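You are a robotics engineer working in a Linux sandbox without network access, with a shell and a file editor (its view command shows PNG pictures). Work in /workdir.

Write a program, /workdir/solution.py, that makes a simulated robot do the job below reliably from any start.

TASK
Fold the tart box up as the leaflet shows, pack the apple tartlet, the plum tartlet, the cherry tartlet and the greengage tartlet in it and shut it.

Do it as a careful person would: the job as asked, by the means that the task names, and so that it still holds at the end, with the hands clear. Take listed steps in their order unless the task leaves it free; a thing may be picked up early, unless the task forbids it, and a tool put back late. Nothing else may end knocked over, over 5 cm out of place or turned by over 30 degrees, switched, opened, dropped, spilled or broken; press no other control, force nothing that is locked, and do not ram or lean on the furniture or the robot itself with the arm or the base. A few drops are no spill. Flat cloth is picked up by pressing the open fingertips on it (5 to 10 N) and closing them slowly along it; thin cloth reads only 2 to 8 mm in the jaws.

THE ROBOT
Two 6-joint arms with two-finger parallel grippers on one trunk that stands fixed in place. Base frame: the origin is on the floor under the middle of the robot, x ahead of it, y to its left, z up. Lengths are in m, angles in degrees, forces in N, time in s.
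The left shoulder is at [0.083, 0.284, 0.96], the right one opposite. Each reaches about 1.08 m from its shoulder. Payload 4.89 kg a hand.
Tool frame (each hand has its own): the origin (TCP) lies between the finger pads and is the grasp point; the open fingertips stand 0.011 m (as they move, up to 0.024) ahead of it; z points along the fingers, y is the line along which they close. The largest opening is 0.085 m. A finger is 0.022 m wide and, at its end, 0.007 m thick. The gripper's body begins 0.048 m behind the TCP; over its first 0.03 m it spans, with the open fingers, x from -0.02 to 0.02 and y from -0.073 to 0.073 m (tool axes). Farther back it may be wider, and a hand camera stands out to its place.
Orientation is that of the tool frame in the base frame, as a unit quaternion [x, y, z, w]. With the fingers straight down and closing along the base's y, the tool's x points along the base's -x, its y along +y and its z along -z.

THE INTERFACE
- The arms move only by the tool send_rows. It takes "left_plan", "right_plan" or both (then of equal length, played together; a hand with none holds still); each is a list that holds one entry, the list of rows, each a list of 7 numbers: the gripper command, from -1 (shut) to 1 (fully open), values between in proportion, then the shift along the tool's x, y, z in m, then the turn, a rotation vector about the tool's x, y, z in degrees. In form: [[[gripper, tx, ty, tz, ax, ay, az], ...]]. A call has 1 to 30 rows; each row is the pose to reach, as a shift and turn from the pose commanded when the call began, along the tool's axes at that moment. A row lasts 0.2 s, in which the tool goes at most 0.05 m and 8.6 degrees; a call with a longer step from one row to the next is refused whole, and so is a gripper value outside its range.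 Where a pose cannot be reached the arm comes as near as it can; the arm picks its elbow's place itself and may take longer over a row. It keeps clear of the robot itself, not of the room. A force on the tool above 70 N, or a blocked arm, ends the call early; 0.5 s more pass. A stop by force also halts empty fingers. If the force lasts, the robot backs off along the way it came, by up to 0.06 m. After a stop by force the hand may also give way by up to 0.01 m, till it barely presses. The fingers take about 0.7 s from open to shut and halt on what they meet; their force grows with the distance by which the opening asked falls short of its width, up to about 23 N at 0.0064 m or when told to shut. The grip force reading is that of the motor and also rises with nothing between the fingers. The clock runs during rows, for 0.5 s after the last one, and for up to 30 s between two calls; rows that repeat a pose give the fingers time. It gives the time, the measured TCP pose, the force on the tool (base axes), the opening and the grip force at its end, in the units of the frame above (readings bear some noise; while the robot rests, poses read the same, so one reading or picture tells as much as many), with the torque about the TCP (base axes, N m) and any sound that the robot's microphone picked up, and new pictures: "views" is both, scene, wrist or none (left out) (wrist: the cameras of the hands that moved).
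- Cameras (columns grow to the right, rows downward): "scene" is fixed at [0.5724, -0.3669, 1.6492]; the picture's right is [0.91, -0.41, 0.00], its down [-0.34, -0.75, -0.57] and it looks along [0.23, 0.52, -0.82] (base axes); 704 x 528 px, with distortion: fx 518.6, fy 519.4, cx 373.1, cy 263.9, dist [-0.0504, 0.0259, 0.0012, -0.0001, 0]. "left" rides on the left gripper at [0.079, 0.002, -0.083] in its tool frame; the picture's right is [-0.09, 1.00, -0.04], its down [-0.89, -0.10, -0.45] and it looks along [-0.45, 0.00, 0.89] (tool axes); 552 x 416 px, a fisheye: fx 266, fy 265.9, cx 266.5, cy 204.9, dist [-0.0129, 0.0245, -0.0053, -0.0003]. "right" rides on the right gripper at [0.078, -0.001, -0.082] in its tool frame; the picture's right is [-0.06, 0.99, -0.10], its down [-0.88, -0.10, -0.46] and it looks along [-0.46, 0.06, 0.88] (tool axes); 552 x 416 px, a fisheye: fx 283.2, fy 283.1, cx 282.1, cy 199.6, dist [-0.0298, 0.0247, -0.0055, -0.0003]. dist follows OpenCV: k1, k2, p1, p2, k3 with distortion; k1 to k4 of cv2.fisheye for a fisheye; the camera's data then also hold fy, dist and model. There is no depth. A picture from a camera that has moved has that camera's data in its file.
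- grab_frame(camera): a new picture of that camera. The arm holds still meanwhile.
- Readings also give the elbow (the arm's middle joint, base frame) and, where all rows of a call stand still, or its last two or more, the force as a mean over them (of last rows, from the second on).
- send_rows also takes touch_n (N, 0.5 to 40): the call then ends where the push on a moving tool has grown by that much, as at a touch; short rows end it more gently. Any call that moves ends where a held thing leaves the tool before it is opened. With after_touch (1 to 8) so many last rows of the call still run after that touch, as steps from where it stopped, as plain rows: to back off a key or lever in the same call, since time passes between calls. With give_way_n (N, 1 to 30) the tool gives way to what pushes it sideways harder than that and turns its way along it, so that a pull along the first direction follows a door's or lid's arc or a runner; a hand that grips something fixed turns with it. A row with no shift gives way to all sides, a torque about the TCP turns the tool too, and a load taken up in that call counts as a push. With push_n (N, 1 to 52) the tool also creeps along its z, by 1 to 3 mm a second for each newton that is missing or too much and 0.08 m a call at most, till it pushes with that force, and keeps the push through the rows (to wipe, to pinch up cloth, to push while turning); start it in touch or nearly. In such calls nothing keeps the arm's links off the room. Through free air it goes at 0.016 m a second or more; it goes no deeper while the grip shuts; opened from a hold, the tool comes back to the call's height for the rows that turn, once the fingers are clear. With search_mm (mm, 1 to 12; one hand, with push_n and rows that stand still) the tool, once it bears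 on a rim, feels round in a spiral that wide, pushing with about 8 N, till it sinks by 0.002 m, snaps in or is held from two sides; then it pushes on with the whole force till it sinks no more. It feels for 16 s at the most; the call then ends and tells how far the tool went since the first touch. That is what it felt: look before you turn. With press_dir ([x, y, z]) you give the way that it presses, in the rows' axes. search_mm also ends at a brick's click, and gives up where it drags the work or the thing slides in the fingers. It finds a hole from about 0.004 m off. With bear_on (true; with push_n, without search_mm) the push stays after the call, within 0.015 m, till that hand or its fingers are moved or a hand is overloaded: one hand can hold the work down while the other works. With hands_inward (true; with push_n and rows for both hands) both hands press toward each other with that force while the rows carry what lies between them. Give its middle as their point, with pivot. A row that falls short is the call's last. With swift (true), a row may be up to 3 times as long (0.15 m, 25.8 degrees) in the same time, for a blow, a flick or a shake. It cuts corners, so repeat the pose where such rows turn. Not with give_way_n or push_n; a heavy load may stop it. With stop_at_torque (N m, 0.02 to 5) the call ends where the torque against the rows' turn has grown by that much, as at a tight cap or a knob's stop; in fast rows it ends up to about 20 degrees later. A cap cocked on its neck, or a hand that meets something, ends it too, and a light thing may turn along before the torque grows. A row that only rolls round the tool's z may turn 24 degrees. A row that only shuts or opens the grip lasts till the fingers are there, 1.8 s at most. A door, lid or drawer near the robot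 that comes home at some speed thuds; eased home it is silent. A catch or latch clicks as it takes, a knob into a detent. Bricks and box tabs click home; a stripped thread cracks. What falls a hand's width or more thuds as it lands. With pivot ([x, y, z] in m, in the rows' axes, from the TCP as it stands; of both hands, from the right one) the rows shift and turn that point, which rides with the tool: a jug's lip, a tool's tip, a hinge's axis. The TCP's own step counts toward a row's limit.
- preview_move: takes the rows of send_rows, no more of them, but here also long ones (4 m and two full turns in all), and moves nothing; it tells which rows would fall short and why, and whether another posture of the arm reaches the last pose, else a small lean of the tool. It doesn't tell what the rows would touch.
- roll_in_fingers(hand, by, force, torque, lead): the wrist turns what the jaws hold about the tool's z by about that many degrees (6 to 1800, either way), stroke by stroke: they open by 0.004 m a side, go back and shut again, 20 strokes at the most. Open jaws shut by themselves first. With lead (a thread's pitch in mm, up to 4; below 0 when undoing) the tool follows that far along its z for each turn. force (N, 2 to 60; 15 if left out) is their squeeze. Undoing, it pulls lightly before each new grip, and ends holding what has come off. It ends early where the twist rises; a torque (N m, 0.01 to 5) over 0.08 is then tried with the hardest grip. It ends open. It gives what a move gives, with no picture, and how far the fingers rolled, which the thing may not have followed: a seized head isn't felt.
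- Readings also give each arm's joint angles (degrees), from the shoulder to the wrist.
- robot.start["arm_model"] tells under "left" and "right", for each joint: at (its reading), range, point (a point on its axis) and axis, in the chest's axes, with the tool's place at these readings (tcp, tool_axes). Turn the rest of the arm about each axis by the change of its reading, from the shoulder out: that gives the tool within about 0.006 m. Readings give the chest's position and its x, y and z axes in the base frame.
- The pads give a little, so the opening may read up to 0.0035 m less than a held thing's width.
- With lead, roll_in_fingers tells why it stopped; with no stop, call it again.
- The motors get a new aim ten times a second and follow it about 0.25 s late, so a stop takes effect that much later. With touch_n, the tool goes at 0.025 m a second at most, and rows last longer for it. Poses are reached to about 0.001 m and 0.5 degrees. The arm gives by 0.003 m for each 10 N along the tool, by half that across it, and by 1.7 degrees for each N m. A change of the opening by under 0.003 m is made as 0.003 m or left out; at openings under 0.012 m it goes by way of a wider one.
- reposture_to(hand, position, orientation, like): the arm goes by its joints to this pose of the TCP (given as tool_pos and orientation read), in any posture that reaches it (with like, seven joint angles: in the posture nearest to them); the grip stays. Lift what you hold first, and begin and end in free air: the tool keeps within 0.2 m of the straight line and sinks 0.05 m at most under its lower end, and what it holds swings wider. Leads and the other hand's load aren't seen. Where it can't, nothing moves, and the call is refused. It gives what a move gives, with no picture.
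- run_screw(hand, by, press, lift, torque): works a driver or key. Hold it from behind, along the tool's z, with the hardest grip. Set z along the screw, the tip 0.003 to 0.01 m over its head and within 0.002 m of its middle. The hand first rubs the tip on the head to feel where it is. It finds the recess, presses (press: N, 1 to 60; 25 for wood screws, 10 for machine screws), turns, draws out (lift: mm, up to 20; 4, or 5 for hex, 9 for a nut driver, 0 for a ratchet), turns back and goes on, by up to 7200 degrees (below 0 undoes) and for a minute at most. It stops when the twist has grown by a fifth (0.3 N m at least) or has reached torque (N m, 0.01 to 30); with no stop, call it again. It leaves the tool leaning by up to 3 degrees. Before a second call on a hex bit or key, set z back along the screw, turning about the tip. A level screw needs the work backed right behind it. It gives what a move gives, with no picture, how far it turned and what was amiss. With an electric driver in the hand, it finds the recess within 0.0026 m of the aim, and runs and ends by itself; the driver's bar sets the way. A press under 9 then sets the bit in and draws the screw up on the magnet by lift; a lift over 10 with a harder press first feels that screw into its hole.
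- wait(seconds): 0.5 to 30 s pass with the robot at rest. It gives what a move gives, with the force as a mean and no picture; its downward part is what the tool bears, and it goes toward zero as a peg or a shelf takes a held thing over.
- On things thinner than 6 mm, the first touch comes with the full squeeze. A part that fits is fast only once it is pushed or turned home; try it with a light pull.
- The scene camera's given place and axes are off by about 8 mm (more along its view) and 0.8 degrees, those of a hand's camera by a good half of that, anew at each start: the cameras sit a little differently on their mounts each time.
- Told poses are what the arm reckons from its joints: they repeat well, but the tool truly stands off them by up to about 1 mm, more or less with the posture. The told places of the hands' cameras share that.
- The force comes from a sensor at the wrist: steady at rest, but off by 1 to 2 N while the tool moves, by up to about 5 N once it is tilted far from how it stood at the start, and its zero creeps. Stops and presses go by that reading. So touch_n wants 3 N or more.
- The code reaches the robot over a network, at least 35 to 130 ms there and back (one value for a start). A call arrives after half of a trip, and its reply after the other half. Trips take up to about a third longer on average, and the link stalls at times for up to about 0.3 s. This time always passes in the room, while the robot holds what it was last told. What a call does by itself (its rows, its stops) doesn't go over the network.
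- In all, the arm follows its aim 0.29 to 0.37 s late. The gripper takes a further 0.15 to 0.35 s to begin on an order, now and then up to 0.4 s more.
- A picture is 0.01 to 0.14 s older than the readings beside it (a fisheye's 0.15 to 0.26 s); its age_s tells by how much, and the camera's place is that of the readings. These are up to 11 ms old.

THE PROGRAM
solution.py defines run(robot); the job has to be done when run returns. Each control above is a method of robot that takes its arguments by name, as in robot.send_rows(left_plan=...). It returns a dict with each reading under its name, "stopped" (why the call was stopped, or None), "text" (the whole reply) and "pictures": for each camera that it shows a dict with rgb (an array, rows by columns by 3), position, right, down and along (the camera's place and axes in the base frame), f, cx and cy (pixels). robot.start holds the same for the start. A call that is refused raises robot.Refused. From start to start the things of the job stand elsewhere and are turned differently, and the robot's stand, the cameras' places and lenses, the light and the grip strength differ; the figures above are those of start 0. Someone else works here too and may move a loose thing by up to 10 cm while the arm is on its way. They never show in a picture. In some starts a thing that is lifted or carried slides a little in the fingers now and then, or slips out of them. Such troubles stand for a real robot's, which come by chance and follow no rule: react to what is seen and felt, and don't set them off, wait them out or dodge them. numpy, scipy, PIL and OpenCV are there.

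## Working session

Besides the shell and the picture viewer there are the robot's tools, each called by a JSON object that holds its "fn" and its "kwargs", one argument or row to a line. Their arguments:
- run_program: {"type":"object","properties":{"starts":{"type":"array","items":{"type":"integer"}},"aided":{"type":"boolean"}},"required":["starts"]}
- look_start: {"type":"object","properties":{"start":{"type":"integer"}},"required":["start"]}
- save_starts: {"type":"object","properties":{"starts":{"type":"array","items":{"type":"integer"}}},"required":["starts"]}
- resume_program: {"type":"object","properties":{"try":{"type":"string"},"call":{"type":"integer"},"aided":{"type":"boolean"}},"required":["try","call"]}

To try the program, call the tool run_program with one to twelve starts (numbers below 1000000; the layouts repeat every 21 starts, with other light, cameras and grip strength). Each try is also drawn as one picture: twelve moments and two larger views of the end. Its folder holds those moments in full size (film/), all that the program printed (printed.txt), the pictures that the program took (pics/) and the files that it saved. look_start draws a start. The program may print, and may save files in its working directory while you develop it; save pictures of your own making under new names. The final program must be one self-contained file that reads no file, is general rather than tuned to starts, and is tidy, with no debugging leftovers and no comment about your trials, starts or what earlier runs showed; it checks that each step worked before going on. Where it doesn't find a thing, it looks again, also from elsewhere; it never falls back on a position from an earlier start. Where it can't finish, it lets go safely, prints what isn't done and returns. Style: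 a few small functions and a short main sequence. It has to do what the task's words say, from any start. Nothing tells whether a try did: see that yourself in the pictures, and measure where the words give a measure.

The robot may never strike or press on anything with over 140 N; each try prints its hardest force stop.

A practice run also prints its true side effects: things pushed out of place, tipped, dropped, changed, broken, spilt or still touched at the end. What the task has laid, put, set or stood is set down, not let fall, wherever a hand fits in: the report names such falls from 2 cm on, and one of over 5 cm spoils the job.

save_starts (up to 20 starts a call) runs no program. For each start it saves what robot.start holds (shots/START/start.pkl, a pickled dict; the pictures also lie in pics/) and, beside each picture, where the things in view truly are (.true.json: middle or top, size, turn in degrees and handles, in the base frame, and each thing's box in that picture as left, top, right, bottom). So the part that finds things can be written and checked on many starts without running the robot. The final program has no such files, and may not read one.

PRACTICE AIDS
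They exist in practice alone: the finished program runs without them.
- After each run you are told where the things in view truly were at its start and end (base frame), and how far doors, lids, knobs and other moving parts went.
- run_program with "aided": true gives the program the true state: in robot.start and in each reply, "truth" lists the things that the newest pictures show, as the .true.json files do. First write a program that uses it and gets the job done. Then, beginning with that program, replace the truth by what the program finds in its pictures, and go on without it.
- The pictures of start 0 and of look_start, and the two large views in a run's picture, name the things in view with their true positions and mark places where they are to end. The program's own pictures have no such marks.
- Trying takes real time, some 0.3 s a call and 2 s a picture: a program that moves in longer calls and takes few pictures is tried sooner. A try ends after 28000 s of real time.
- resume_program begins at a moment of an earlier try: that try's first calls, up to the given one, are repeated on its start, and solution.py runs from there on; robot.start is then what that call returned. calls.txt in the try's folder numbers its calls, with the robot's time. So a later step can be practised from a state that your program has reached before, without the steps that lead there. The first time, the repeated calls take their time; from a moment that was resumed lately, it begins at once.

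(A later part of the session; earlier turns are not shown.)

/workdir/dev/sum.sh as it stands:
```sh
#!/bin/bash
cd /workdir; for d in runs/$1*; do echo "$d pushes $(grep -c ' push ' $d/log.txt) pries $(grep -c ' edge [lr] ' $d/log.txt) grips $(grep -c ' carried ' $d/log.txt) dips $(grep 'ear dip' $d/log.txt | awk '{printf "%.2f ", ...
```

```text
truly, at the start (base frame, m): tart box middle [0.814, 0.111, 0.737], turned 0.0 degrees; apple tartlet middle [0.748, -0.185, 0.758], turned 106.0 degrees; tart box inside top [0.814, 0.113, 0.739], turned 0.0 degrees; plum tartlet middle [0.852, -0.193, 0.758], turned -134.0 degrees; cherry tartlet middle [0.84, -0.28, 0.758], turned 82.0 degrees; greengage tartlet middle [0.753, -0.28, 0.758], turned -70.0 degrees; tart box left back ear middle [0.71, 0.221, 0.737], turned to 0.0 degrees (shut 90.0, open 0.0); tart box left side middle [0.709, 0.111, 0.737], turned to -0.0 degrees (shut 90.0, open 0.0); tart box left lid wing middle [0.721, 0.329, 0.737], turned to 0.0 degrees (shut 90.0, open 0.0); tart box left front ear middle [0.708, 0.001, 0.737], turned to -0.0 degrees (shut 90.0, open 0.0); tart box back wall middle [0.814, 0.221, 0.737], turned to -0.0 degrees (shut 90.0, open 0.0); tart box lid middle [0.815, 0.325, 0.737], turned to 0.0 degrees (shut 90.0, open 0.0); tart box front wall middle [0.813, 0.001, 0.737], turned to -0.0 degrees (shut 90.0, open 0.0); tart box wall top middle [0.813, -0.028, 0.737], turned to -0.0 degrees (shut 90.0, open 0.0); pastry board middle [0.805, -0.246, 0.741], turned 6.0 degrees
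truly, at the end (base frame, m): tart box middle [0.712, 0.15, 0.737], turned 3.0 degrees; apple tartlet middle [0.748, -0.185, 0.758], turned 106.0 degrees; tart box inside top [0.712, 0.151, 0.739], turned 3.0 degrees; plum tartlet middle [0.852, -0.193, 0.758], turned -134.0 degrees; cherry tartlet middle [0.84, -0.28, 0.758], turned 82.0 degrees; tart box inner wall middle [0.718, 0.012, 0.787], turned to 61.3 degrees (shut 90.0, open 0.0); tart box right side middle [0.793, 0.153, 0.763], turned to 84.4 degrees (shut 90.0, open 0.0); tart box right back ear middle [0.761, 0.234, 0.765], turned to 86.8 degrees (shut 90.0, open 0.0); tart box left side middle [0.631, 0.146, 0.763], turned to 85.2 degrees (shut 90.0, open 0.0); tart box left back ear middle [0.655, 0.23, 0.765], turned to 85.8 degrees (shut 90.0, open 0.0); tart box back wall middle [0.707, 0.259, 0.737], turned to 0.0 degrees (shut 90.0, open 0.0); tart box right front ear middle [0.768, 0.068, 0.765], turned to 83.8 degrees (shut 90.0, open 0.0); tart box front wall middle [0.717, 0.042, 0.748], turned to 24.7 degrees (shut 90.0, open 0.0); tart box left front ear middle [0.664, 0.063, 0.765], turned to 83.3 degrees (shut 90.0, open 0.0); tart box lid middle [0.702, 0.364, 0.737], turned to -0.0 degrees (shut 90.0, open 0.0); tart box left lid wing middle [0.607, 0.363, 0.737], turned to -0.0 degrees (shut 90.0, open 0.0)
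truly, parts that move: tart box left back ear turns from 90 (shut) to 0 (open) degrees: 0 at the start, -42.4 to 146.9 on the way, 85.8 at the end; tart box left side turns from 90 (shut) to 0 (open) degrees: -0 at the start, -0.8 to 150.3 on the way, 85.2 at the end; tart box left lid wing turns from 90 (shut) to 0 (open) degrees: 0 at the start, 0 to 0 on the way, -0 at the end; tart box left front ear turns from 90 (shut) to 0 (open) degrees: -0 at the start, -42.5 to 143.9 on the way, 83.3 at the end; tart box back wall turns from 90 (shut) to 0 (open) degrees: -0 at the start, -0 to 0.3 on the way, 0 at the end; tart box lid turns from 90 (shut) to 0 (open) degrees: 0 at the start, -0.4 to 0 on the way, -0 at the end; tart box front wall turns from 90 (shut) to 0 (open) degrees: -0 at the start, -0 to 67 on the way, 24.7 at the end; tart box wall top turns from 90 (shut) to 0 (open) degrees: -0 at the start, -0 to 11.3 on the way, 0.9 at the end

start 28: the program ran to its end; ended at 351 s after 131 calls; force stops 0; side effects: tart box is still touched; picture: runs/078_start28/film.png
truly, at the start (base frame, m): tart box middle [0.757, 0.135, 0.75], turned 30.0 degrees; apple tartlet middle [0.98, -0.234, 0.771], turned 63.0 degrees; tart box inside top [0.756, 0.137, 0.751], turned 30.0 degrees; plum tartlet middle [0.997, -0.338, 0.771], turned 178.0 degrees; cherry tartlet middle [0.879, -0.252, 0.771], turned 62.0 degrees; greengage tartlet middle [0.879, -0.333, 0.771], turned -138.0 degrees; tart box back wall middle [0.703, 0.231, 0.75], turned to -0.0 degrees (shut 90.0, open 0.0); tart box left back ear middle [0.612, 0.179, 0.75], turned to 0.0 degrees (shut 90.0, open 0.0); tart box left side middle [0.666, 0.084, 0.75], turned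 to -0.0 degrees (shut 90.0, open 0.0); tart box lid middle [0.651, 0.322, 0.75], turned to -0.0 degrees (shut 90.0, open 0.0); tart box right back ear middle [0.794, 0.282, 0.75], turned to 0.0 degrees (shut 90.0, open 0.0); tart box left lid wing middle [0.568, 0.278, 0.75], turned to 0.0 degrees (shut 90.0, open 0.0); tart box right side middle [0.848, 0.187, 0.75], turned to -0.0 degrees (shut 90.0, open 0.0); tart box right lid wing middle [0.731, 0.371, 0.75], turned to 0.0 degrees (shut 90.0, open 0.0); tart box front wall middle [0.811, 0.04, 0.75], turned to -0.0 degrees (shut 90.0, open 0.0); tart box left front ear middle [0.72, -0.012, 0.75], turned to -0.0 degrees (shut 90.0, open 0.0)
truly, at the end (base frame, m): tart box middle [0.649, 0.118, 0.75], turned 9.0 degrees; apple tartlet middle [0.98, -0.234, 0.771], turned 63.0 degrees; tart box inside top [0.649, 0.12, 0.751], turned 9.0 degrees; plum tartlet middle [0.997, -0.338, 0.771], turned 178.0 degrees; cherry tartlet middle [0.879, -0.252, 0.771], turned 62.0 degrees; greengage tartlet middle [0.879, -0.333, 0.771], turned -138.0 degrees; tart box inner wall middle [0.669, -0.004, 0.81], turned to 60.3 degrees (shut 90.0, open 0.0); tart box right back ear middle [0.689, 0.208, 0.778], turned to 87.0 degrees (shut 90.0, open 0.0); tart box right side middle [0.73, 0.131, 0.775], turned to 84.7 degrees (shut 90.0, open 0.0); tart box wall top middle [0.67, -0.007, 0.784], turned to 4.3 degrees (shut 90.0, open 0.0); tart box left back ear middle [0.583, 0.191, 0.778], turned to 85.6 degrees (shut 90.0, open 0.0); tart box back wall middle [0.632, 0.226, 0.75], turned to 0.0 degrees (shut 90.0, open 0.0); tart box left side middle [0.569, 0.105, 0.775], turned to 83.9 degrees (shut 90.0, open 0.0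); tart box front wall middle [0.666, 0.015, 0.766], turned to 38.4 degrees (shut 90.0, open 0.0); tart box right front ear middle [0.714, 0.044, 0.778], turned to 84.2 degrees (shut 90.0, open 0.0); tart box left front ear middle [0.611, 0.026, 0.778], turned to 82.5 degrees (shut 90.0, open 0.0)
truly, parts that move: tart box back wall turns from 90 (shut) to 0 (open) degrees: -0 at the start, -0 to -0 on the way, 0 at the end; tart box left back ear turns from 90 (shut) to 0 (open) degrees: 0 at the start, -38 to 146.5 on the way, 85.6 at the end; tart box left side turns from 90 (shut) to 0 (open) degrees: -0 at the start, -0.1 to 149.2 on the way, 83.9 at the end; tart box lid turns from 90 (shut) to 0 (open) degrees: -0 at the start, -0 to -0 on the way, -0 at the end; tart box right back ear turns from 90 (shut) to 0 (open) degrees: 0 at the start, -27.9 to 148.9 on the way, 87 at the end; tart box left lid wing turns from 90 (shut) to 0 (open) degrees: 0 at the start, 0 to 0 on the way, -0 at the end; tart box right side turns from 90 (shut) to 0 (open) degrees: -0 at the start, -0 to 146.7 on the way, 84.7 at the end; tart box right lid wing turns from 90 (shut) to 0 (open) degrees: 0 at the start, 0 to 0 on the way, 0 at the end

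start 30: the program ran to its end; ended at 355 s after 133 calls; force stops 0; side effects: tart box is still touched; picture: runs/078_start30/film.png
truly, at the start (base frame, m): tart box middle [0.763, 0.236, 0.732], turned -26.0 degrees; apple tartlet middle [0.897, -0.068, 0.753], turned 58.0 degrees; tart box inside top [0.764, 0.237, 0.734], turned -26.0 degrees; plum tartlet middle [0.822, -0.16, 0.753], turned 54.0 degrees; cherry tartlet middle [0.864, -0.228, 0.753], turned -172.0 degrees; greengage tartlet middle [0.938, -0.139, 0.753], turned -103.0 degrees; tart box left front ear middle [0.621, 0.182, 0.732], turned to -0.0 degrees (shut 90.0, open 0.0); tart box left side middle [0.669, 0.281, 0.732], turned to -0.0 degrees (shut 90.0, open 0.0); tart box front wall middle [0.716, 0.137, 0.732], turned to -0.0 degrees (shut 90.0, open 0.0); tart box wall top middle [0.703, 0.111, 0.732], turned to -0.0 degrees (shut 90.0, open 0.0); tart box inner wall middle [0.691, 0.085, 0.732], turned to 0.0 degrees (shut 90.0, open 0.0); tart box left back ear middle [0.716, 0.379, 0.732], turned to 0.0 degrees (shut 90.0, open 0.0); tart box back wall middle [0.811, 0.335, 0.732], turned to -0.0 degrees (shut 90.0, open 0.0); pastry board middle [0.882, -0.139, 0.737], turned -42.0 degrees; tart box right front ear middle [0.81, 0.091, 0.732], turned to -0.0 degrees (shut 90.0, open 0.0); tart box right side middle [0.857, 0.191, 0.732], turned to -0.0 degrees (shut 90.0, open 0.0)
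truly, at the end (base frame, m): tart box middle [0.713, 0.272, 0.732], turned 0.0 degrees; apple tartlet middle [0.897, -0.068, 0.753], turned 58.0 degrees; tart box inside top [0.713, 0.274, 0.734], turned 0.0 degrees; plum tartlet middle [0.822, -0.16, 0.753], turned 54.0 degrees; cherry tartlet middle [0.864, -0.228, 0.753], turned -172.0 degrees; greengage tartlet middle [0.938, -0.139, 0.753], turned -103.0 degrees; tart box inner wall middle [0.713, 0.14, 0.787], turned to 63.1 degrees (shut 90.0, open 0.0); tart box right back ear middle [0.766, 0.355, 0.761], turned to 85.7 degrees (shut 90.0, open 0.0); tart box left back ear middle [0.66, 0.355, 0.76], turned to 86.3 degrees (shut 90.0, open 0.0); tart box right side middle [0.795, 0.273, 0.758], turned to 84.3 degrees (shut 90.0, open 0.0); tart box left side middle [0.632, 0.272, 0.758], turned to 85.5 degrees (shut 90.0, open 0.0); tart box back wall middle [0.713, 0.382, 0.732], turned to 0.0 degrees (shut 90.0, open 0.0); tart box front wall middle [0.713, 0.166, 0.745], turned to 30.2 degrees (shut 90.0, open 0.0); tart box right front ear middle [0.766, 0.188, 0.761], turned to 83.0 degrees (shut 90.0, open 0.0); tart box left front ear middle [0.661, 0.189, 0.76], turned to 84.4 degrees (shut 90.0, open 0.0); tart box lid middle [0.712, 0.487, 0.732], turned to -0.0 degrees (shut 90.0, open 0.0)
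truly, parts that move: tart box left front ear turns from 90 (shut) to 0 (open) degrees: -0 at the start, -38.3 to 144.6 on the way, 84.4 at the end; tart box left side turns from 90 (shut) to 0 (open) degrees: -0 at the start, -0 to 149.2 on the way, 85.5 at the end; tart box front wall turns from 90 (shut) to 0 (open) degrees: -0 at the start, -0 to 66.5 on the way, 30.2 at the end; tart box wall top turns from 90 (shut) to 0 (open) degrees: -0 at the start, -0 to 11.6 on the way, 1.3 at the end; tart box inner wall turns from 90 (shut) to 0 (open) degrees: 0 at the start, 0 to 107.9 on the way, 63.1 at the end; tart box left back ear turns from 90 (shut) to 0 (open) degrees: 0 at the start, -38.2 to 147.9 on the way, 86.3 at the end; tart box back wall turns from 90 (shut) to 0 (open) degrees: -0 at the start, -0 to -0 on the way, 0 at the end; tart box right front ear turns from 90 (shut) to 0 (open) degrees: -0 at the start, -26.9 to 142.3 on the way, 83 at the end

start 31: the program ran to its end; ended at 364 s after 143 calls; force stops 0; side effects: tart box is still touched; picture: runs/078_start31/film.png
truly, at the start (base frame, m): tart box middle [0.746, 0.252, 0.741], turned 16.0 degrees; apple tartlet middle [0.808, -0.144, 0.761], turned 160.0 degrees; tart box inside top [0.746, 0.254, 0.742], turned 16.0 degrees; plum tartlet middle [0.889, -0.107, 0.761], turned -162.0 degrees; cherry tartlet middle [0.763, -0.068, 0.761], turned -20.0 degrees; greengage tartlet middle [0.831, -0.019, 0.761], turned 21.0 degrees; tart box left back ear middle [0.615, 0.328, 0.741], turned to 0.0 degrees (shut 90.0, open 0.0); tart box back wall middle [0.715, 0.357, 0.741], turned to -0.0 degrees (shut 90.0, open 0.0); tart box left lid wing middle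 [0.595, 0.435, 0.741], turned to 0.0 degrees (shut 90.0, open 0.0); tart box lid middle [0.686, 0.458, 0.741], turned to -0.0 degrees (shut 90.0, open 0.0); tart box left side middle [0.646, 0.223, 0.741], turned to 0.0 degrees (shut 90.0, open 0.0); tart box right back ear middle [0.816, 0.386, 0.741], turned to 0.0 degrees (shut 90.0, open 0.0); tart box right lid wing middle [0.776, 0.487, 0.741], turned to 0.0 degrees (shut 90.0, open 0.0); tart box lid flap middle [0.658, 0.554, 0.741], turned to 0.0 degrees (shut 90.0, open 0.0); tart box right side middle [0.847, 0.281, 0.741], turned to -0.0 degrees (shut 90.0, open 0.0); tart box left front ear middle [0.676, 0.117, 0.741], turned to -0.0 degrees (shut 90.0, open 0.0)
truly, at the end (base frame, m): tart box middle [0.679, 0.331, 0.741], turned 1.0 degrees; apple tartlet middle [0.808, -0.144, 0.761], turned 160.0 degrees; tart box inside top [0.679, 0.332, 0.742], turned 1.0 degrees; plum tartlet middle [0.889, -0.107, 0.761], turned -162.0 degrees; cherry tartlet middle [0.763, -0.068, 0.761], turned -20.0 degrees; greengage tartlet middle [0.831, -0.019, 0.761], turned 21.0 degrees; tart box right front ear middle [0.733, 0.247, 0.769], turned to 83.8 degrees (shut 90.0, open 0.0); tart box front wall middle [0.68, 0.224, 0.754], turned to 30.6 degrees (shut 90.0, open 0.0); tart box left front ear middle [0.628, 0.246, 0.769], turned to 84.0 degrees (shut 90.0, open 0.0); tart box right side middle [0.761, 0.332, 0.766], turned to 83.6 degrees (shut 90.0, open 0.0); tart box wall top middle [0.681, 0.2, 0.769], turned to 6.2 degrees (shut 90.0, open 0.0); tart box left side middle [0.598, 0.33, 0.766], turned to 84.6 degrees (shut 90.0, open 0.0); tart box inner wall middle [0.681, 0.194, 0.796], turned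 to 47.0 degrees (shut 90.0, open 0.0); tart box right back ear middle [0.731, 0.414, 0.769], turned to 86.5 degrees (shut 90.0, open 0.0); tart box left back ear middle [0.625, 0.413, 0.769], turned to 84.6 degrees (shut 90.0, open 0.0); tart box back wall middle [0.678, 0.44, 0.741], turned to 0.0 degrees (shut 90.0, open 0.0)
truly, parts that move: tart box left back ear turns from 90 (shut) to 0 (open) degrees: 0 at the start, -31.7 to 145.1 on the way, 84.6 at the end; tart box back wall turns from 90 (shut) to 0 (open) degrees: -0 at the start, -0 to -0 on the way, 0 at the end; tart box left lid wing turns from 90 (shut) to 0 (open) degrees: 0 at the start, 0 to 0 on the way, -0 at the end; tart box lid turns from 90 (shut) to 0 (open) degrees: -0 at the start, -0 to -0 on the way, -0 at the end; tart box left side turns from 90 (shut) to 0 (open) degrees: 0 at the start, -1.5 to 147.7 on the way, 84.6 at the end; tart box right back ear turns from 90 (shut) to 0 (open) degrees: 0 at the start, -25.9 to 148.4 on the way, 86.5 at the end; tart box right lid wing turns from 90 (shut) to 0 (open) degrees: 0 at the start, 0 to 0 on the way, 0 at the end; tart box lid flap turns from 90 (shut) to 0 (open) degrees: 0 at the start, 0 to 0 on the way, 0 at the end

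start 32: the program ran to its end; ended at 477 s after 157 calls; force stops 0; side effects: tart box is still touched; picture: runs/078_start32/film.png
truly, at the start (base frame, m): tart box middle [0.791, 0.231, 0.734], turned 173.0 degrees; apple tartlet middle [0.946, -0.164, 0.755], turned -161.0 degrees; tart box inside top [0.791, 0.229, 0.736], turned 173.0 degrees; plum tartlet middle [1.063, -0.243, 0.755], turned 142.0 degrees; cherry tartlet middle [1.013, -0.141, 0.755], turned -121.0 degrees; greengage tartlet middle [1.0, -0.286, 0.755], turned 115.0 degrees; tart box right back ear middle [0.674, 0.135, 0.734], turned to 0.0 degrees (shut 90.0, open 0.0); tart box right side middle [0.687, 0.243, 0.734], turned to -0.0 degrees (shut 90.0, open 0.0); tart box right lid wing middle [0.672, 0.026, 0.734], turned to 0.0 degrees (shut 90.0, open 0.0); tart box back wall middle [0.778, 0.122, 0.734], turned to -0.0 degrees (shut 90.0, open 0.0); tart box lid middle [0.766, 0.018, 0.734], turned to 0.0 degrees (shut 90.0, open 0.0); tart box right front ear middle [0.7, 0.352, 0.734], turned to -0.0 degrees (shut 90.0, open 0.0); tart box lid flap middle [0.754, -0.081, 0.734], turned to 0.0 degrees (shut 90.0, open 0.0); tart box front wall middle [0.804, 0.34, 0.734], turned to -0.0 degrees (shut 90.0, open 0.0); tart box left back ear middle [0.882, 0.11, 0.734], turned to 0.0 degrees (shut 90.0, open 0.0); tart box left lid wing middle [0.859, 0.004, 0.734], turned to 0.0 degrees (shut 90.0, open 0.0)
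truly, at the end (base frame, m): tart box middle [0.661, 0.339, 0.734], turned 6.0 degrees; apple tartlet middle [0.946, -0.164, 0.755], turned -161.0 degrees; tart box inside top [0.661, 0.34, 0.736], turned 6.0 degrees; plum tartlet middle [1.063, -0.243, 0.755], turned 142.0 degrees; cherry tartlet middle [1.013, -0.141, 0.755], turned -121.0 degrees; greengage tartlet middle [1.0, -0.286, 0.755], turned 115.0 degrees; tart box inner wall middle [0.676, 0.201, 0.784], turned to 58.7 degrees (shut 90.0, open 0.0); tart box right side middle [0.742, 0.348, 0.76], turned to 85.0 degrees (shut 90.0, open 0.0); tart box right back ear middle [0.705, 0.426, 0.762], turned to 86.9 degrees (shut 90.0, open 0.0); tart box wall top middle [0.676, 0.206, 0.757], turned to 1.9 degrees (shut 90.0, open 0.0); tart box left back ear middle [0.6, 0.415, 0.762], turned to 85.6 degrees (shut 90.0, open 0.0); tart box left side middle [0.58, 0.33, 0.76], turned to 85.0 degrees (shut 90.0, open 0.0); tart box back wall middle [0.649, 0.448, 0.734], turned to 0.0 degrees (shut 90.0, open 0.0); tart box right front ear middle [0.722, 0.261, 0.762], turned to 84.4 degrees (shut 90.0, open 0.0); tart box front wall middle [0.673, 0.232, 0.745], turned to 24.8 degrees (shut 90.0, open 0.0); tart box left front ear middle [0.618, 0.249, 0.762], turned to 82.4 degrees (shut 90.0, open 0.0)
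truly, parts that move: tart box right back ear turns from 90 (shut) to 0 (open) degrees: 0 at the start, -27.4 to 148.9 on the way, 86.9 at the end; tart box right side turns from 90 (shut) to 0 (open) degrees: -0 at the start, -0 to 146.1 on the way, 85 at the end; tart box right lid wing turns from 90 (shut) to 0 (open) degrees: 0 at the start, 0 to 0.1 on the way, 0.1 at the end; tart box back wall turns from 90 (shut) to 0 (open) degrees: -0 at the start, -3.9 to 0.1 on the way, 0 at the end; tart box lid turns from 90 (shut) to 0 (open) degrees: 0 at the start, -2.9 to 0 on the way, -0 at the end; tart box right front ear turns from 90 (shut) to 0 (open) degrees: -0 at the start, -27.4 to 144.5 on the way, 84.4 at the end; tart box lid flap turns from 90 (shut) to 0 (open) degrees: 0 at the start, 0 to 0 on the way, 0 at the end; tart box front wall turns from 90 (shut) to 0 (open) degrees: -0 at the start, -0 to 65.7 on the way, 24.8 at the end

start 33: the program ran to its end; ended at 328 s after 125 calls; force stops 0; side effects: tart box is still touched; picture: runs/078_start33/film.png
truly, at the start (base frame, m): tart box middle [0.726, 0.116, 0.741], turned -9.0 degrees; apple tartlet middle [1.059, -0.214, 0.762], turned 102.0 degrees; tart box inside top [0.726, 0.118, 0.742], turned -9.0 degrees; plum tartlet middle [1.018, -0.125, 0.762], turned -13.0 degrees; cherry tartlet middle [0.977, -0.26, 0.762], turned 120.0 degrees; greengage tartlet middle [0.927, -0.164, 0.762], turned 102.0 degrees; tart box left back ear middle [0.64, 0.241, 0.741], turned to 0.0 degrees (shut 90.0, open 0.0); tart box left side middle [0.623, 0.133, 0.741], turned to -0.0 degrees (shut 90.0, open 0.0); tart box back wall middle [0.743, 0.225, 0.741],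 turned to -0.0 degrees (shut 90.0, open 0.0); tart box left lid wing middle [0.667, 0.346, 0.741], turned to 0.0 degrees (shut 90.0, open 0.0); tart box lid middle [0.76, 0.328, 0.741], turned to 0.0 degrees (shut 90.0, open 0.0); tart box left front ear middle [0.606, 0.024, 0.741], turned to -0.0 degrees (shut 90.0, open 0.0); tart box front wall middle [0.709, 0.008, 0.741], turned to -0.0 degrees (shut 90.0, open 0.0); tart box right back ear middle [0.846, 0.208, 0.741], turned to 0.0 degrees (shut 90.0, open 0.0); tart box right side middle [0.829, 0.1, 0.741], turned to -0.0 degrees (shut 90.0, open 0.0); tart box wall top middle [0.704, -0.021, 0.741], turned to -0.0 degrees (shut 90.0, open 0.0)
truly, at the end (base frame, m): tart box middle [0.725, 0.191, 0.741], turned -5.0 degrees; apple tartlet middle [1.059, -0.214, 0.762], turned 102.0 degrees; tart box inside top [0.725, 0.193, 0.742], turned -5.0 degrees; plum tartlet middle [1.018, -0.125, 0.762], turned -13.0 degrees; cherry tartlet middle [0.977, -0.26, 0.762], turned 120.0 degrees; greengage tartlet middle [0.927, -0.164, 0.762], turned 102.0 degrees; tart box right front ear middle [0.771, 0.104, 0.77], turned to 83.9 degrees (shut 90.0, open 0.0); tart box right side middle [0.806, 0.185, 0.767], turned to 83.7 degrees (shut 90.0, open 0.0); tart box front wall middle [0.716, 0.085, 0.754], turned to 30.4 degrees (shut 90.0, open 0.0); tart box left front ear middle [0.667, 0.112, 0.768], turned to 84.9 degrees (shut 90.0, open 0.0); tart box left side middle [0.644, 0.198, 0.767], turned to 86.2 degrees (shut 90.0, open 0.0); tart box inner wall middle [0.714, 0.059, 0.796], turned to 60.8 degrees (shut 90.0, open 0.0); tart box wall top middle [0.714, 0.061, 0.769], turned to 2.4 degrees (shut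 90.0, open 0.0); tart box right back ear middle [0.785, 0.269, 0.769], turned to 86.1 degrees (shut 90.0, open 0.0); tart box left back ear middle [0.679, 0.278, 0.768], turned to 84.8 degrees (shut 90.0, open 0.0); tart box back wall middle [0.733, 0.301, 0.741], turned to 0.0 degrees (shut 90.0, open 0.0)
truly, parts that move: tart box left back ear turns from 90 (shut) to 0 (open) degrees: 0 at the start, -40 to 145.8 on the way, 84.8 at the end; tart box left side turns from 90 (shut) to 0 (open) degrees: -0 at the start, -0 to 149.7 on the way, 86.2 at the end; tart box back wall turns from 90 (shut) to 0 (open) degrees: -0 at the start, -0 to 0.3 on the way, 0 at the end; tart box left lid wing turns from 90 (shut) to 0 (open) degrees: 0 at the start, 0 to 0 on the way, 0 at the end; tart box lid turns from 90 (shut) to 0 (open) degrees: 0 at the start, -0.3 to 0 on the way, -0 at the end; tart box left front ear turns from 90 (shut) to 0 (open) degrees: -0 at the start, -40.1 to 145.8 on the way, 84.9 at the end; tart box front wall turns from 90 (shut) to 0 (open) degrees: -0 at the start, -0 to 70.6 on the way, 30.4 at the end; tart box right back ear turns from 90 (shut) to 0 (open) degrees: 0 at the start, -24.2 to 147.5 on the way, 86.1 at the end

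start 35: the program ran to its end; ended at 358 s after 136 calls; force stops 0; side effects: tart box is still touched; tart box inner is still touched; picture: runs/078_start35/film.png
truly, at the start (base frame, m): tart box middle [0.768, 0.201, 0.734], turned -34.0 degrees; apple tartlet middle [0.653, -0.445, 0.755], turned -121.0 degrees; tart box inside top [0.769, 0.203, 0.736], turned -34.0 degrees; plum tartlet middle [0.707, -0.376, 0.755], turned -127.0 degrees; cherry tartlet middle [0.777, -0.382, 0.755], turned -75.0 degrees; greengage tartlet middle [0.772, -0.489, 0.755], turned -157.0 degrees; tart box left front ear middle [0.62, 0.17, 0.734], turned to -0.0 degrees (shut 90.0, open 0.0); pastry board middle [0.738, -0.417, 0.739], turned -107.0 degrees; tart box inner wall middle [0.674, 0.064, 0.734], turned to 0.0 degrees (shut 90.0, open 0.0); tart box wall top middle [0.69, 0.087, 0.734], turned to -0.0 degrees (shut 90.0, open 0.0); tart box front wall middle [0.706, 0.111, 0.734], turned to -0.0 degrees (shut 90.0, open 0.0); tart box left side middle [0.682, 0.261, 0.734], turned to -0.0 degrees (shut 90.0, open 0.0); tart box right front ear middle [0.792, 0.052, 0.734], turned to -0.0 degrees (shut 90.0, open 0.0); tart box right side middle [0.855, 0.142, 0.734], turned to -0.0 degrees (shut 90.0, open 0.0)
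truly, at the end (base frame, m): tart box middle [0.661, 0.018, 0.734], turned -5.0 degrees; tart box inside top [0.661, 0.02, 0.736], turned -5.0 degrees; cherry tartlet middle [0.777, -0.382, 0.755], turned -75.0 degrees; tart box inner wall middle [0.649, -0.118, 0.789], turned to 52.1 degrees (shut 90.0, open 0.0); tart box left back ear middle [0.615, 0.105, 0.763], turned to 86.0 degrees (shut 90.0, open 0.0); tart box right back ear middle [0.721, 0.096, 0.763], turned to 85.7 degrees (shut 90.0, open 0.0); tart box back wall middle [0.67, 0.128, 0.734], turned to 0.0 degrees (shut 90.0, open 0.0); tart box wall top middle [0.649, -0.112, 0.762], turned to -0.2 degrees (shut 90.0, open 0.0); tart box front wall middle [0.651, -0.088, 0.748], turned to 30.5 degrees (shut 90.0, open 0.0); tart box left side middle [0.579, 0.025, 0.76], turned to 84.1 degrees (shut 90.0, open 0.0); tart box right side middle [0.742, 0.011, 0.76], turned to 83.4 degrees (shut 90.0, open 0.0); tart box right front ear middle [0.706, -0.07, 0.763], turned to 84.1 degrees (shut 90.0, open 0.0); tart box left front ear middle [0.601, -0.06, 0.763], turned to 84.3 degrees (shut 90.0, open 0.0); tart box lid middle [0.679, 0.232, 0.734], turned to -0.0 degrees (shut 90.0, open 0.0); tart box left lid wing middle [0.586, 0.243, 0.735], turned to 0.0 degrees (shut 90.0, open 0.0); tart box right lid wing middle [0.773, 0.227, 0.735], turned to 0.0 degrees (shut 90.0, open 0.0)
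truly, parts that move: tart box left front ear turns from 90 (shut) to 0 (open) degrees: -0 at the start, -32.8 to 144.4 on the way, 84.3 at the end; tart box inner wall turns from 90 (shut) to 0 (open) degrees: 0 at the start, 0 to 101.7 on the way, 52.1 at the end; tart box wall top turns from 90 (shut) to 0 (open) degrees: -0 at the start, -0.4 to 12.8 on the way, -0.2 at the end; tart box front wall turns from 90 (shut) to 0 (open) degrees: -0 at the start, -0 to 74.1 on the way, 30.5 at the end; tart box left side turns from 90 (shut) to 0 (open) degrees: -0 at the start, -0.1 to 148 on the way, 84.1 at the end; tart box right front ear turns from 90 (shut) to 0 (open) degrees: -0 at the start, -27.2 to 144.2 on the way, 84.1 at the end; tart box right side turns from 90 (shut) to 0 (open) degrees: -0 at the start, -0 to 146 on the way, 83.4 at the end; tart box left back ear turns from 90 (shut) to 0 (open) degrees: 0 at the start, -32.8 to 147.4 on the way, 86 at the end

start 38: the program ran to its end; ended at 353 s after 132 calls; force stops 0; side effects: tart box is still touched; picture: runs/078_start38/film.png
truly, at the start (base frame, m): tart box middle [0.697, 0.223, 0.737], turned -8.0 degrees; apple tartlet middle [0.815, -0.226, 0.759], turned 31.0 degrees; tart box inside top [0.698, 0.225, 0.738], turned -8.0 degrees; plum tartlet middle [0.898, -0.132, 0.759], turned 92.0 degrees; cherry tartlet middle [0.825, -0.062, 0.759], turned 115.0 degrees; greengage tartlet middle [0.745, -0.176, 0.759], turned 64.0 degrees; tart box left front ear middle [0.578, 0.129, 0.737], turned to -0.0 degrees (shut 90.0, open 0.0); tart box left side middle [0.594, 0.238, 0.737], turned to -0.0 degrees (shut 90.0, open 0.0); tart box front wall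 middle [0.682, 0.115, 0.737], turned to -0.0 degrees (shut 90.0, open 0.0); tart box wall top middle [0.678, 0.086, 0.737], turned to -0.0 degrees (shut 90.0, open 0.0); tart box inner wall middle [0.674, 0.058, 0.737], turned to 0.0 degrees (shut 90.0, open 0.0); tart box left back ear middle [0.609, 0.346, 0.737], turned to 0.0 degrees (shut 90.0, open 0.0); tart box back wall middle [0.713, 0.332, 0.737], turned to -0.0 degrees (shut 90.0, open 0.0); tart box right front ear middle [0.785, 0.1, 0.737], turned to -0.0 degrees (shut 90.0, open 0.0); tart box right side middle [0.801, 0.209, 0.737], turned to -0.0 degrees (shut 90.0, open 0.0); pastry board middle [0.811, -0.158, 0.742], turned 134.0 degrees
truly, at the end (base frame, m): tart box middle [0.671, 0.249, 0.737], turned 4.0 degrees; apple tartlet middle [0.815, -0.226, 0.759], turned 31.0 degrees; tart box inside top [0.671, 0.251, 0.738], turned 4.0 degrees; plum tartlet middle [0.898, -0.132, 0.759], turned 92.0 degrees; cherry tartlet middle [0.825, -0.062, 0.759], turned 115.0 degrees; greengage tartlet middle [0.745, -0.176, 0.759], turned 64.0 degrees; tart box inner wall middle [0.68, 0.119, 0.793], turned to 62.6 degrees (shut 90.0, open 0.0); tart box right back ear middle [0.717, 0.336, 0.765], turned to 86.0 degrees (shut 90.0, open 0.0); tart box left back ear middle [0.613, 0.328, 0.764], turned to 86.4 degrees (shut 90.0, open 0.0); tart box wall top middle [0.68, 0.119, 0.766], turned to 2.4 degrees (shut 90.0, open 0.0); tart box right side middle [0.752, 0.255, 0.762], turned to 85.3 degrees (shut 90.0, open 0.0); tart box left side middle [0.591, 0.243, 0.763], turned to 87.6 degrees (shut 90.0, open 0.0); tart box back wall middle [0.663, 0.359, 0.737], turned to 0.0 degrees (shut 90.0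, open 0.0); tart box front wall middle [0.679, 0.144, 0.75], turned to 31.7 degrees (shut 90.0, open 0.0); tart box right front ear middle [0.729, 0.17, 0.765], turned to 84.7 degrees (shut 90.0, open 0.0); tart box left front ear middle [0.626, 0.163, 0.764], turned to 86.2 degrees (shut 90.0, open 0.0)
truly, parts that move: tart box left front ear turns from 90 (shut) to 0 (open) degrees: -0 at the start, -42.4 to 147.6 on the way, 86.2 at the end; tart box left side turns from 90 (shut) to 0 (open) degrees: -0 at the start, -0 to 150.3 on the way, 87.6 at the end; tart box front wall turns from 90 (shut) to 0 (open) degrees: -0 at the start, -0 to 67.5 on the way, 31.7 at the end; tart box wall top turns from 90 (shut) to 0 (open) degrees: -0 at the start, -0 to 12.7 on the way, 2.4 at the end; tart box inner wall turns from 90 (shut) to 0 (open) degrees: 0 at the start, 0 to 106.6 on the way, 62.6 at the end; tart box left back ear turns from 90 (shut) to 0 (open) degrees: 0 at the start, -42.4 to 148 on the way, 86.4 at the end; tart box back wall turns from 90 (shut) to 0 (open) degrees: -0 at the start, -0 to -0 on the way, 0 at the end; tart box right front ear turns from 90 (shut) to 0 (open) degrees: -0 at the start, -27.9 to 145.2 on the way, 84.7 at the end

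start 40: the program ran to its end; ended at 341 s after 130 calls; force stops 0; side effects: tart box is still touched; picture: runs/078_start40/film.png
truly, at the start (base frame, m): tart box middle [0.741, 0.286, 0.739], turned 17.0 degrees; apple tartlet middle [0.809, -0.114, 0.76], turned 117.0 degrees; tart box inside top [0.741, 0.287, 0.74], turned 17.0 degrees; plum tartlet middle [0.887, -0.179, 0.76], turned 127.0 degrees; cherry tartlet middle [0.759, -0.194, 0.76], turned 177.0 degrees; greengage tartlet middle [0.845, -0.242, 0.76], turned 52.0 degrees; tart box left side middle [0.641, 0.255, 0.739], turned to -0.0 degrees (shut 90.0, open 0.0); tart box left front ear middle [0.674, 0.15, 0.739], turned to -0.0 degrees (shut 90.0, open 0.0); tart box front wall middle [0.774, 0.181, 0.739], turned to -0.0 degrees (shut 90.0, open 0.0); tart box wall top middle [0.782, 0.153, 0.739], turned to -0.0 degrees (shut 90.0, open 0.0); tart box left back ear middle [0.609, 0.359, 0.739], turned to 0.0 degrees (shut 90.0, open 0.0); tart box inner wall middle [0.791, 0.126, 0.739], turned to -0.0 degrees (shut 90.0, open 0.0); tart box back wall middle [0.709, 0.391, 0.739], turned to -0.0 degrees (shut 90.0, open 0.0); tart box right side middle [0.841, 0.317, 0.739], turned to -0.0 degrees (shut 90.0, open 0.0); tart box right front ear middle [0.874, 0.212, 0.739], turned to -0.0 degrees (shut 90.0, open 0.0); tart box left lid wing middle [0.587, 0.466, 0.739], turned to 0.0 degrees (shut 90.0, open 0.0)
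truly, at the end (base frame, m): tart box middle [0.658, 0.288, 0.739], turned 7.0 degrees; apple tartlet middle [0.809, -0.114, 0.76], turned 117.0 degrees; tart box inside top [0.658, 0.29, 0.74], turned 7.0 degrees; plum tartlet middle [0.887, -0.179, 0.76], turned 127.0 degrees; cherry tartlet middle [0.759, -0.194, 0.76], turned 177.0 degrees; greengage tartlet middle [0.845, -0.242, 0.76], turned 52.0 degrees; tart box inner wall middle [0.674, 0.158, 0.794], turned to 60.0 degrees (shut 90.0, open 0.0); tart box right back ear middle [0.701, 0.377, 0.767], turned to 85.8 degrees (shut 90.0, open 0.0); tart box right side middle [0.739, 0.298, 0.764], turned to 84.3 degrees (shut 90.0, open 0.0); tart box left back ear middle [0.597, 0.364, 0.766], turned to 86.2 degrees (shut 90.0, open 0.0); tart box wall top middle [0.673, 0.158, 0.767], turned to 4.0 degrees (shut 90.0, open 0.0); tart box back wall middle [0.645, 0.397, 0.739], turned to 0.0 degrees (shut 90.0, open 0.0); tart box left side middle [0.579, 0.279, 0.765], turned to 87.3 degrees (shut 90.0, open 0.0); tart box front wall middle [0.671, 0.183, 0.752], turned to 30.4 degrees (shut 90.0, open 0.0); tart box right front ear middle [0.72, 0.211, 0.767], turned to 83.9 degrees (shut 90.0, open 0.0); tart box left front ear middle [0.617, 0.2, 0.766], turned to 85.9 degrees (shut 90.0, open 0.0)
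truly, parts that move: tart box left side turns from 90 (shut) to 0 (open) degrees: -0 at the start, -0 to 150.1 on the way, 87.3 at the end; tart box left front ear turns from 90 (shut) to 0 (open) degrees: -0 at the start, -42 to 147 on the way, 85.9 at the end; tart box front wall turns from 90 (shut) to 0 (open) degrees: -0 at the start, -0 to 69.7 on the way, 30.4 at the end; tart box wall top turns from 90 (shut) to 0 (open) degrees: -0 at the start, -0 to 14.9 on the way, 4 at the end; tart box left back ear turns from 90 (shut) to 0 (open) degrees: 0 at the start, -41.9 to 147.6 on the way, 86.2 at the end; tart box inner wall turns from 90 (shut) to 0 (open) degrees: -0 at the start, -0 to 102.6 on the way, 60 at the end; tart box back wall turns from 90 (shut) to 0 (open) degrees: -0 at the start, -0 to -0 on the way, 0 at the end; tart box right side turns from 90 (shut) to 0 (open) degrees: -0 at the start, -0 to 145.6 on the way, 84.3 at the end
```

```bash
cd /workdir && dev/sum.sh 078
```

```text
runs/078_start22 pushes 2 pries 3 grips 0 dips 0.40 0.45 0.27 0.34  shut 
#135 356s FAILED raise_front Trouble('the inner wall springs back') 
runs/078_start25 pushes 1 pries 3 grips 0 dips 0.34 0.41 0.32 0.41  shut 
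#129 353s FAILED raise_front Trouble('the inner wall springs back') 
runs/078_start26 pushes 3 pries 3 grips 0 dips 0.62 0.36 0.31 0.32  shut 
#130 345s    > ['stops so far: 1, the hardest at 71 N', 'stopped in row 5 (left hand): the force on the tool passed its limit at 71 N (the readings are from after the sto
#130 345s FAILED roll_inner_wall Trouble('the left hand was stopped in row 5 (left hand): the force on the tool passed its limit at 71 N (the readings are from after the 
runs/078_start27 pushes 1 pries 3 grips 0 dips 0.36 0.25 0.32 0.35  shut 
#130 357s FAILED raise_front Trouble('the inner wall springs back') 
runs/078_start28 pushes 1 pries 3 grips 0 dips 0.42 0.41 0.45 0.49  shut 
#128 351s FAILED raise_front Trouble('the inner wall springs back') 
runs/078_start30 pushes 1 pries 3 grips 0 dips 0.35 0.47 0.38 0.46  shut 
#130 354s FAILED raise_front Trouble('the inner wall springs back') 
runs/078_start31 pushes 3 pries 3 grips 0 dips 0.56 0.44 0.40 0.40  shut 
#140 364s FAILED raise_front Trouble('the inner wall springs back') 
runs/078_start32 pushes 5 pries 3 grips 0 dips 0.41 0.36 0.41 0.40  shut 
#154 476s FAILED raise_front Trouble('the inner wall springs back') 
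runs/078_start33 pushes 0 pries 3 grips 0 dips 0.48 0.43 0.26 0.29  shut 
#122 327s FAILED raise_front Trouble('the inner wall springs back') 
runs/078_start35 pushes 2 pries 3 grips 0 dips 0.26 0.36 0.35 0.40  shut 
#133 358s FAILED raise_front Trouble('the inner wall springs back') 
runs/078_start38 pushes 1 pries 3 grips 0 dips 0.33 0.38 0.28 0.32  shut 
#129 353s FAILED raise_front Trouble('the inner wall springs back') 
runs/078_start40 pushes 1 pries 3 grips 0 dips 0.22 0.28 0.35 0.49  shut 
#127 340s FAILED raise_front Trouble('the inner wall springs back') 
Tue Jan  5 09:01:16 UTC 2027
```

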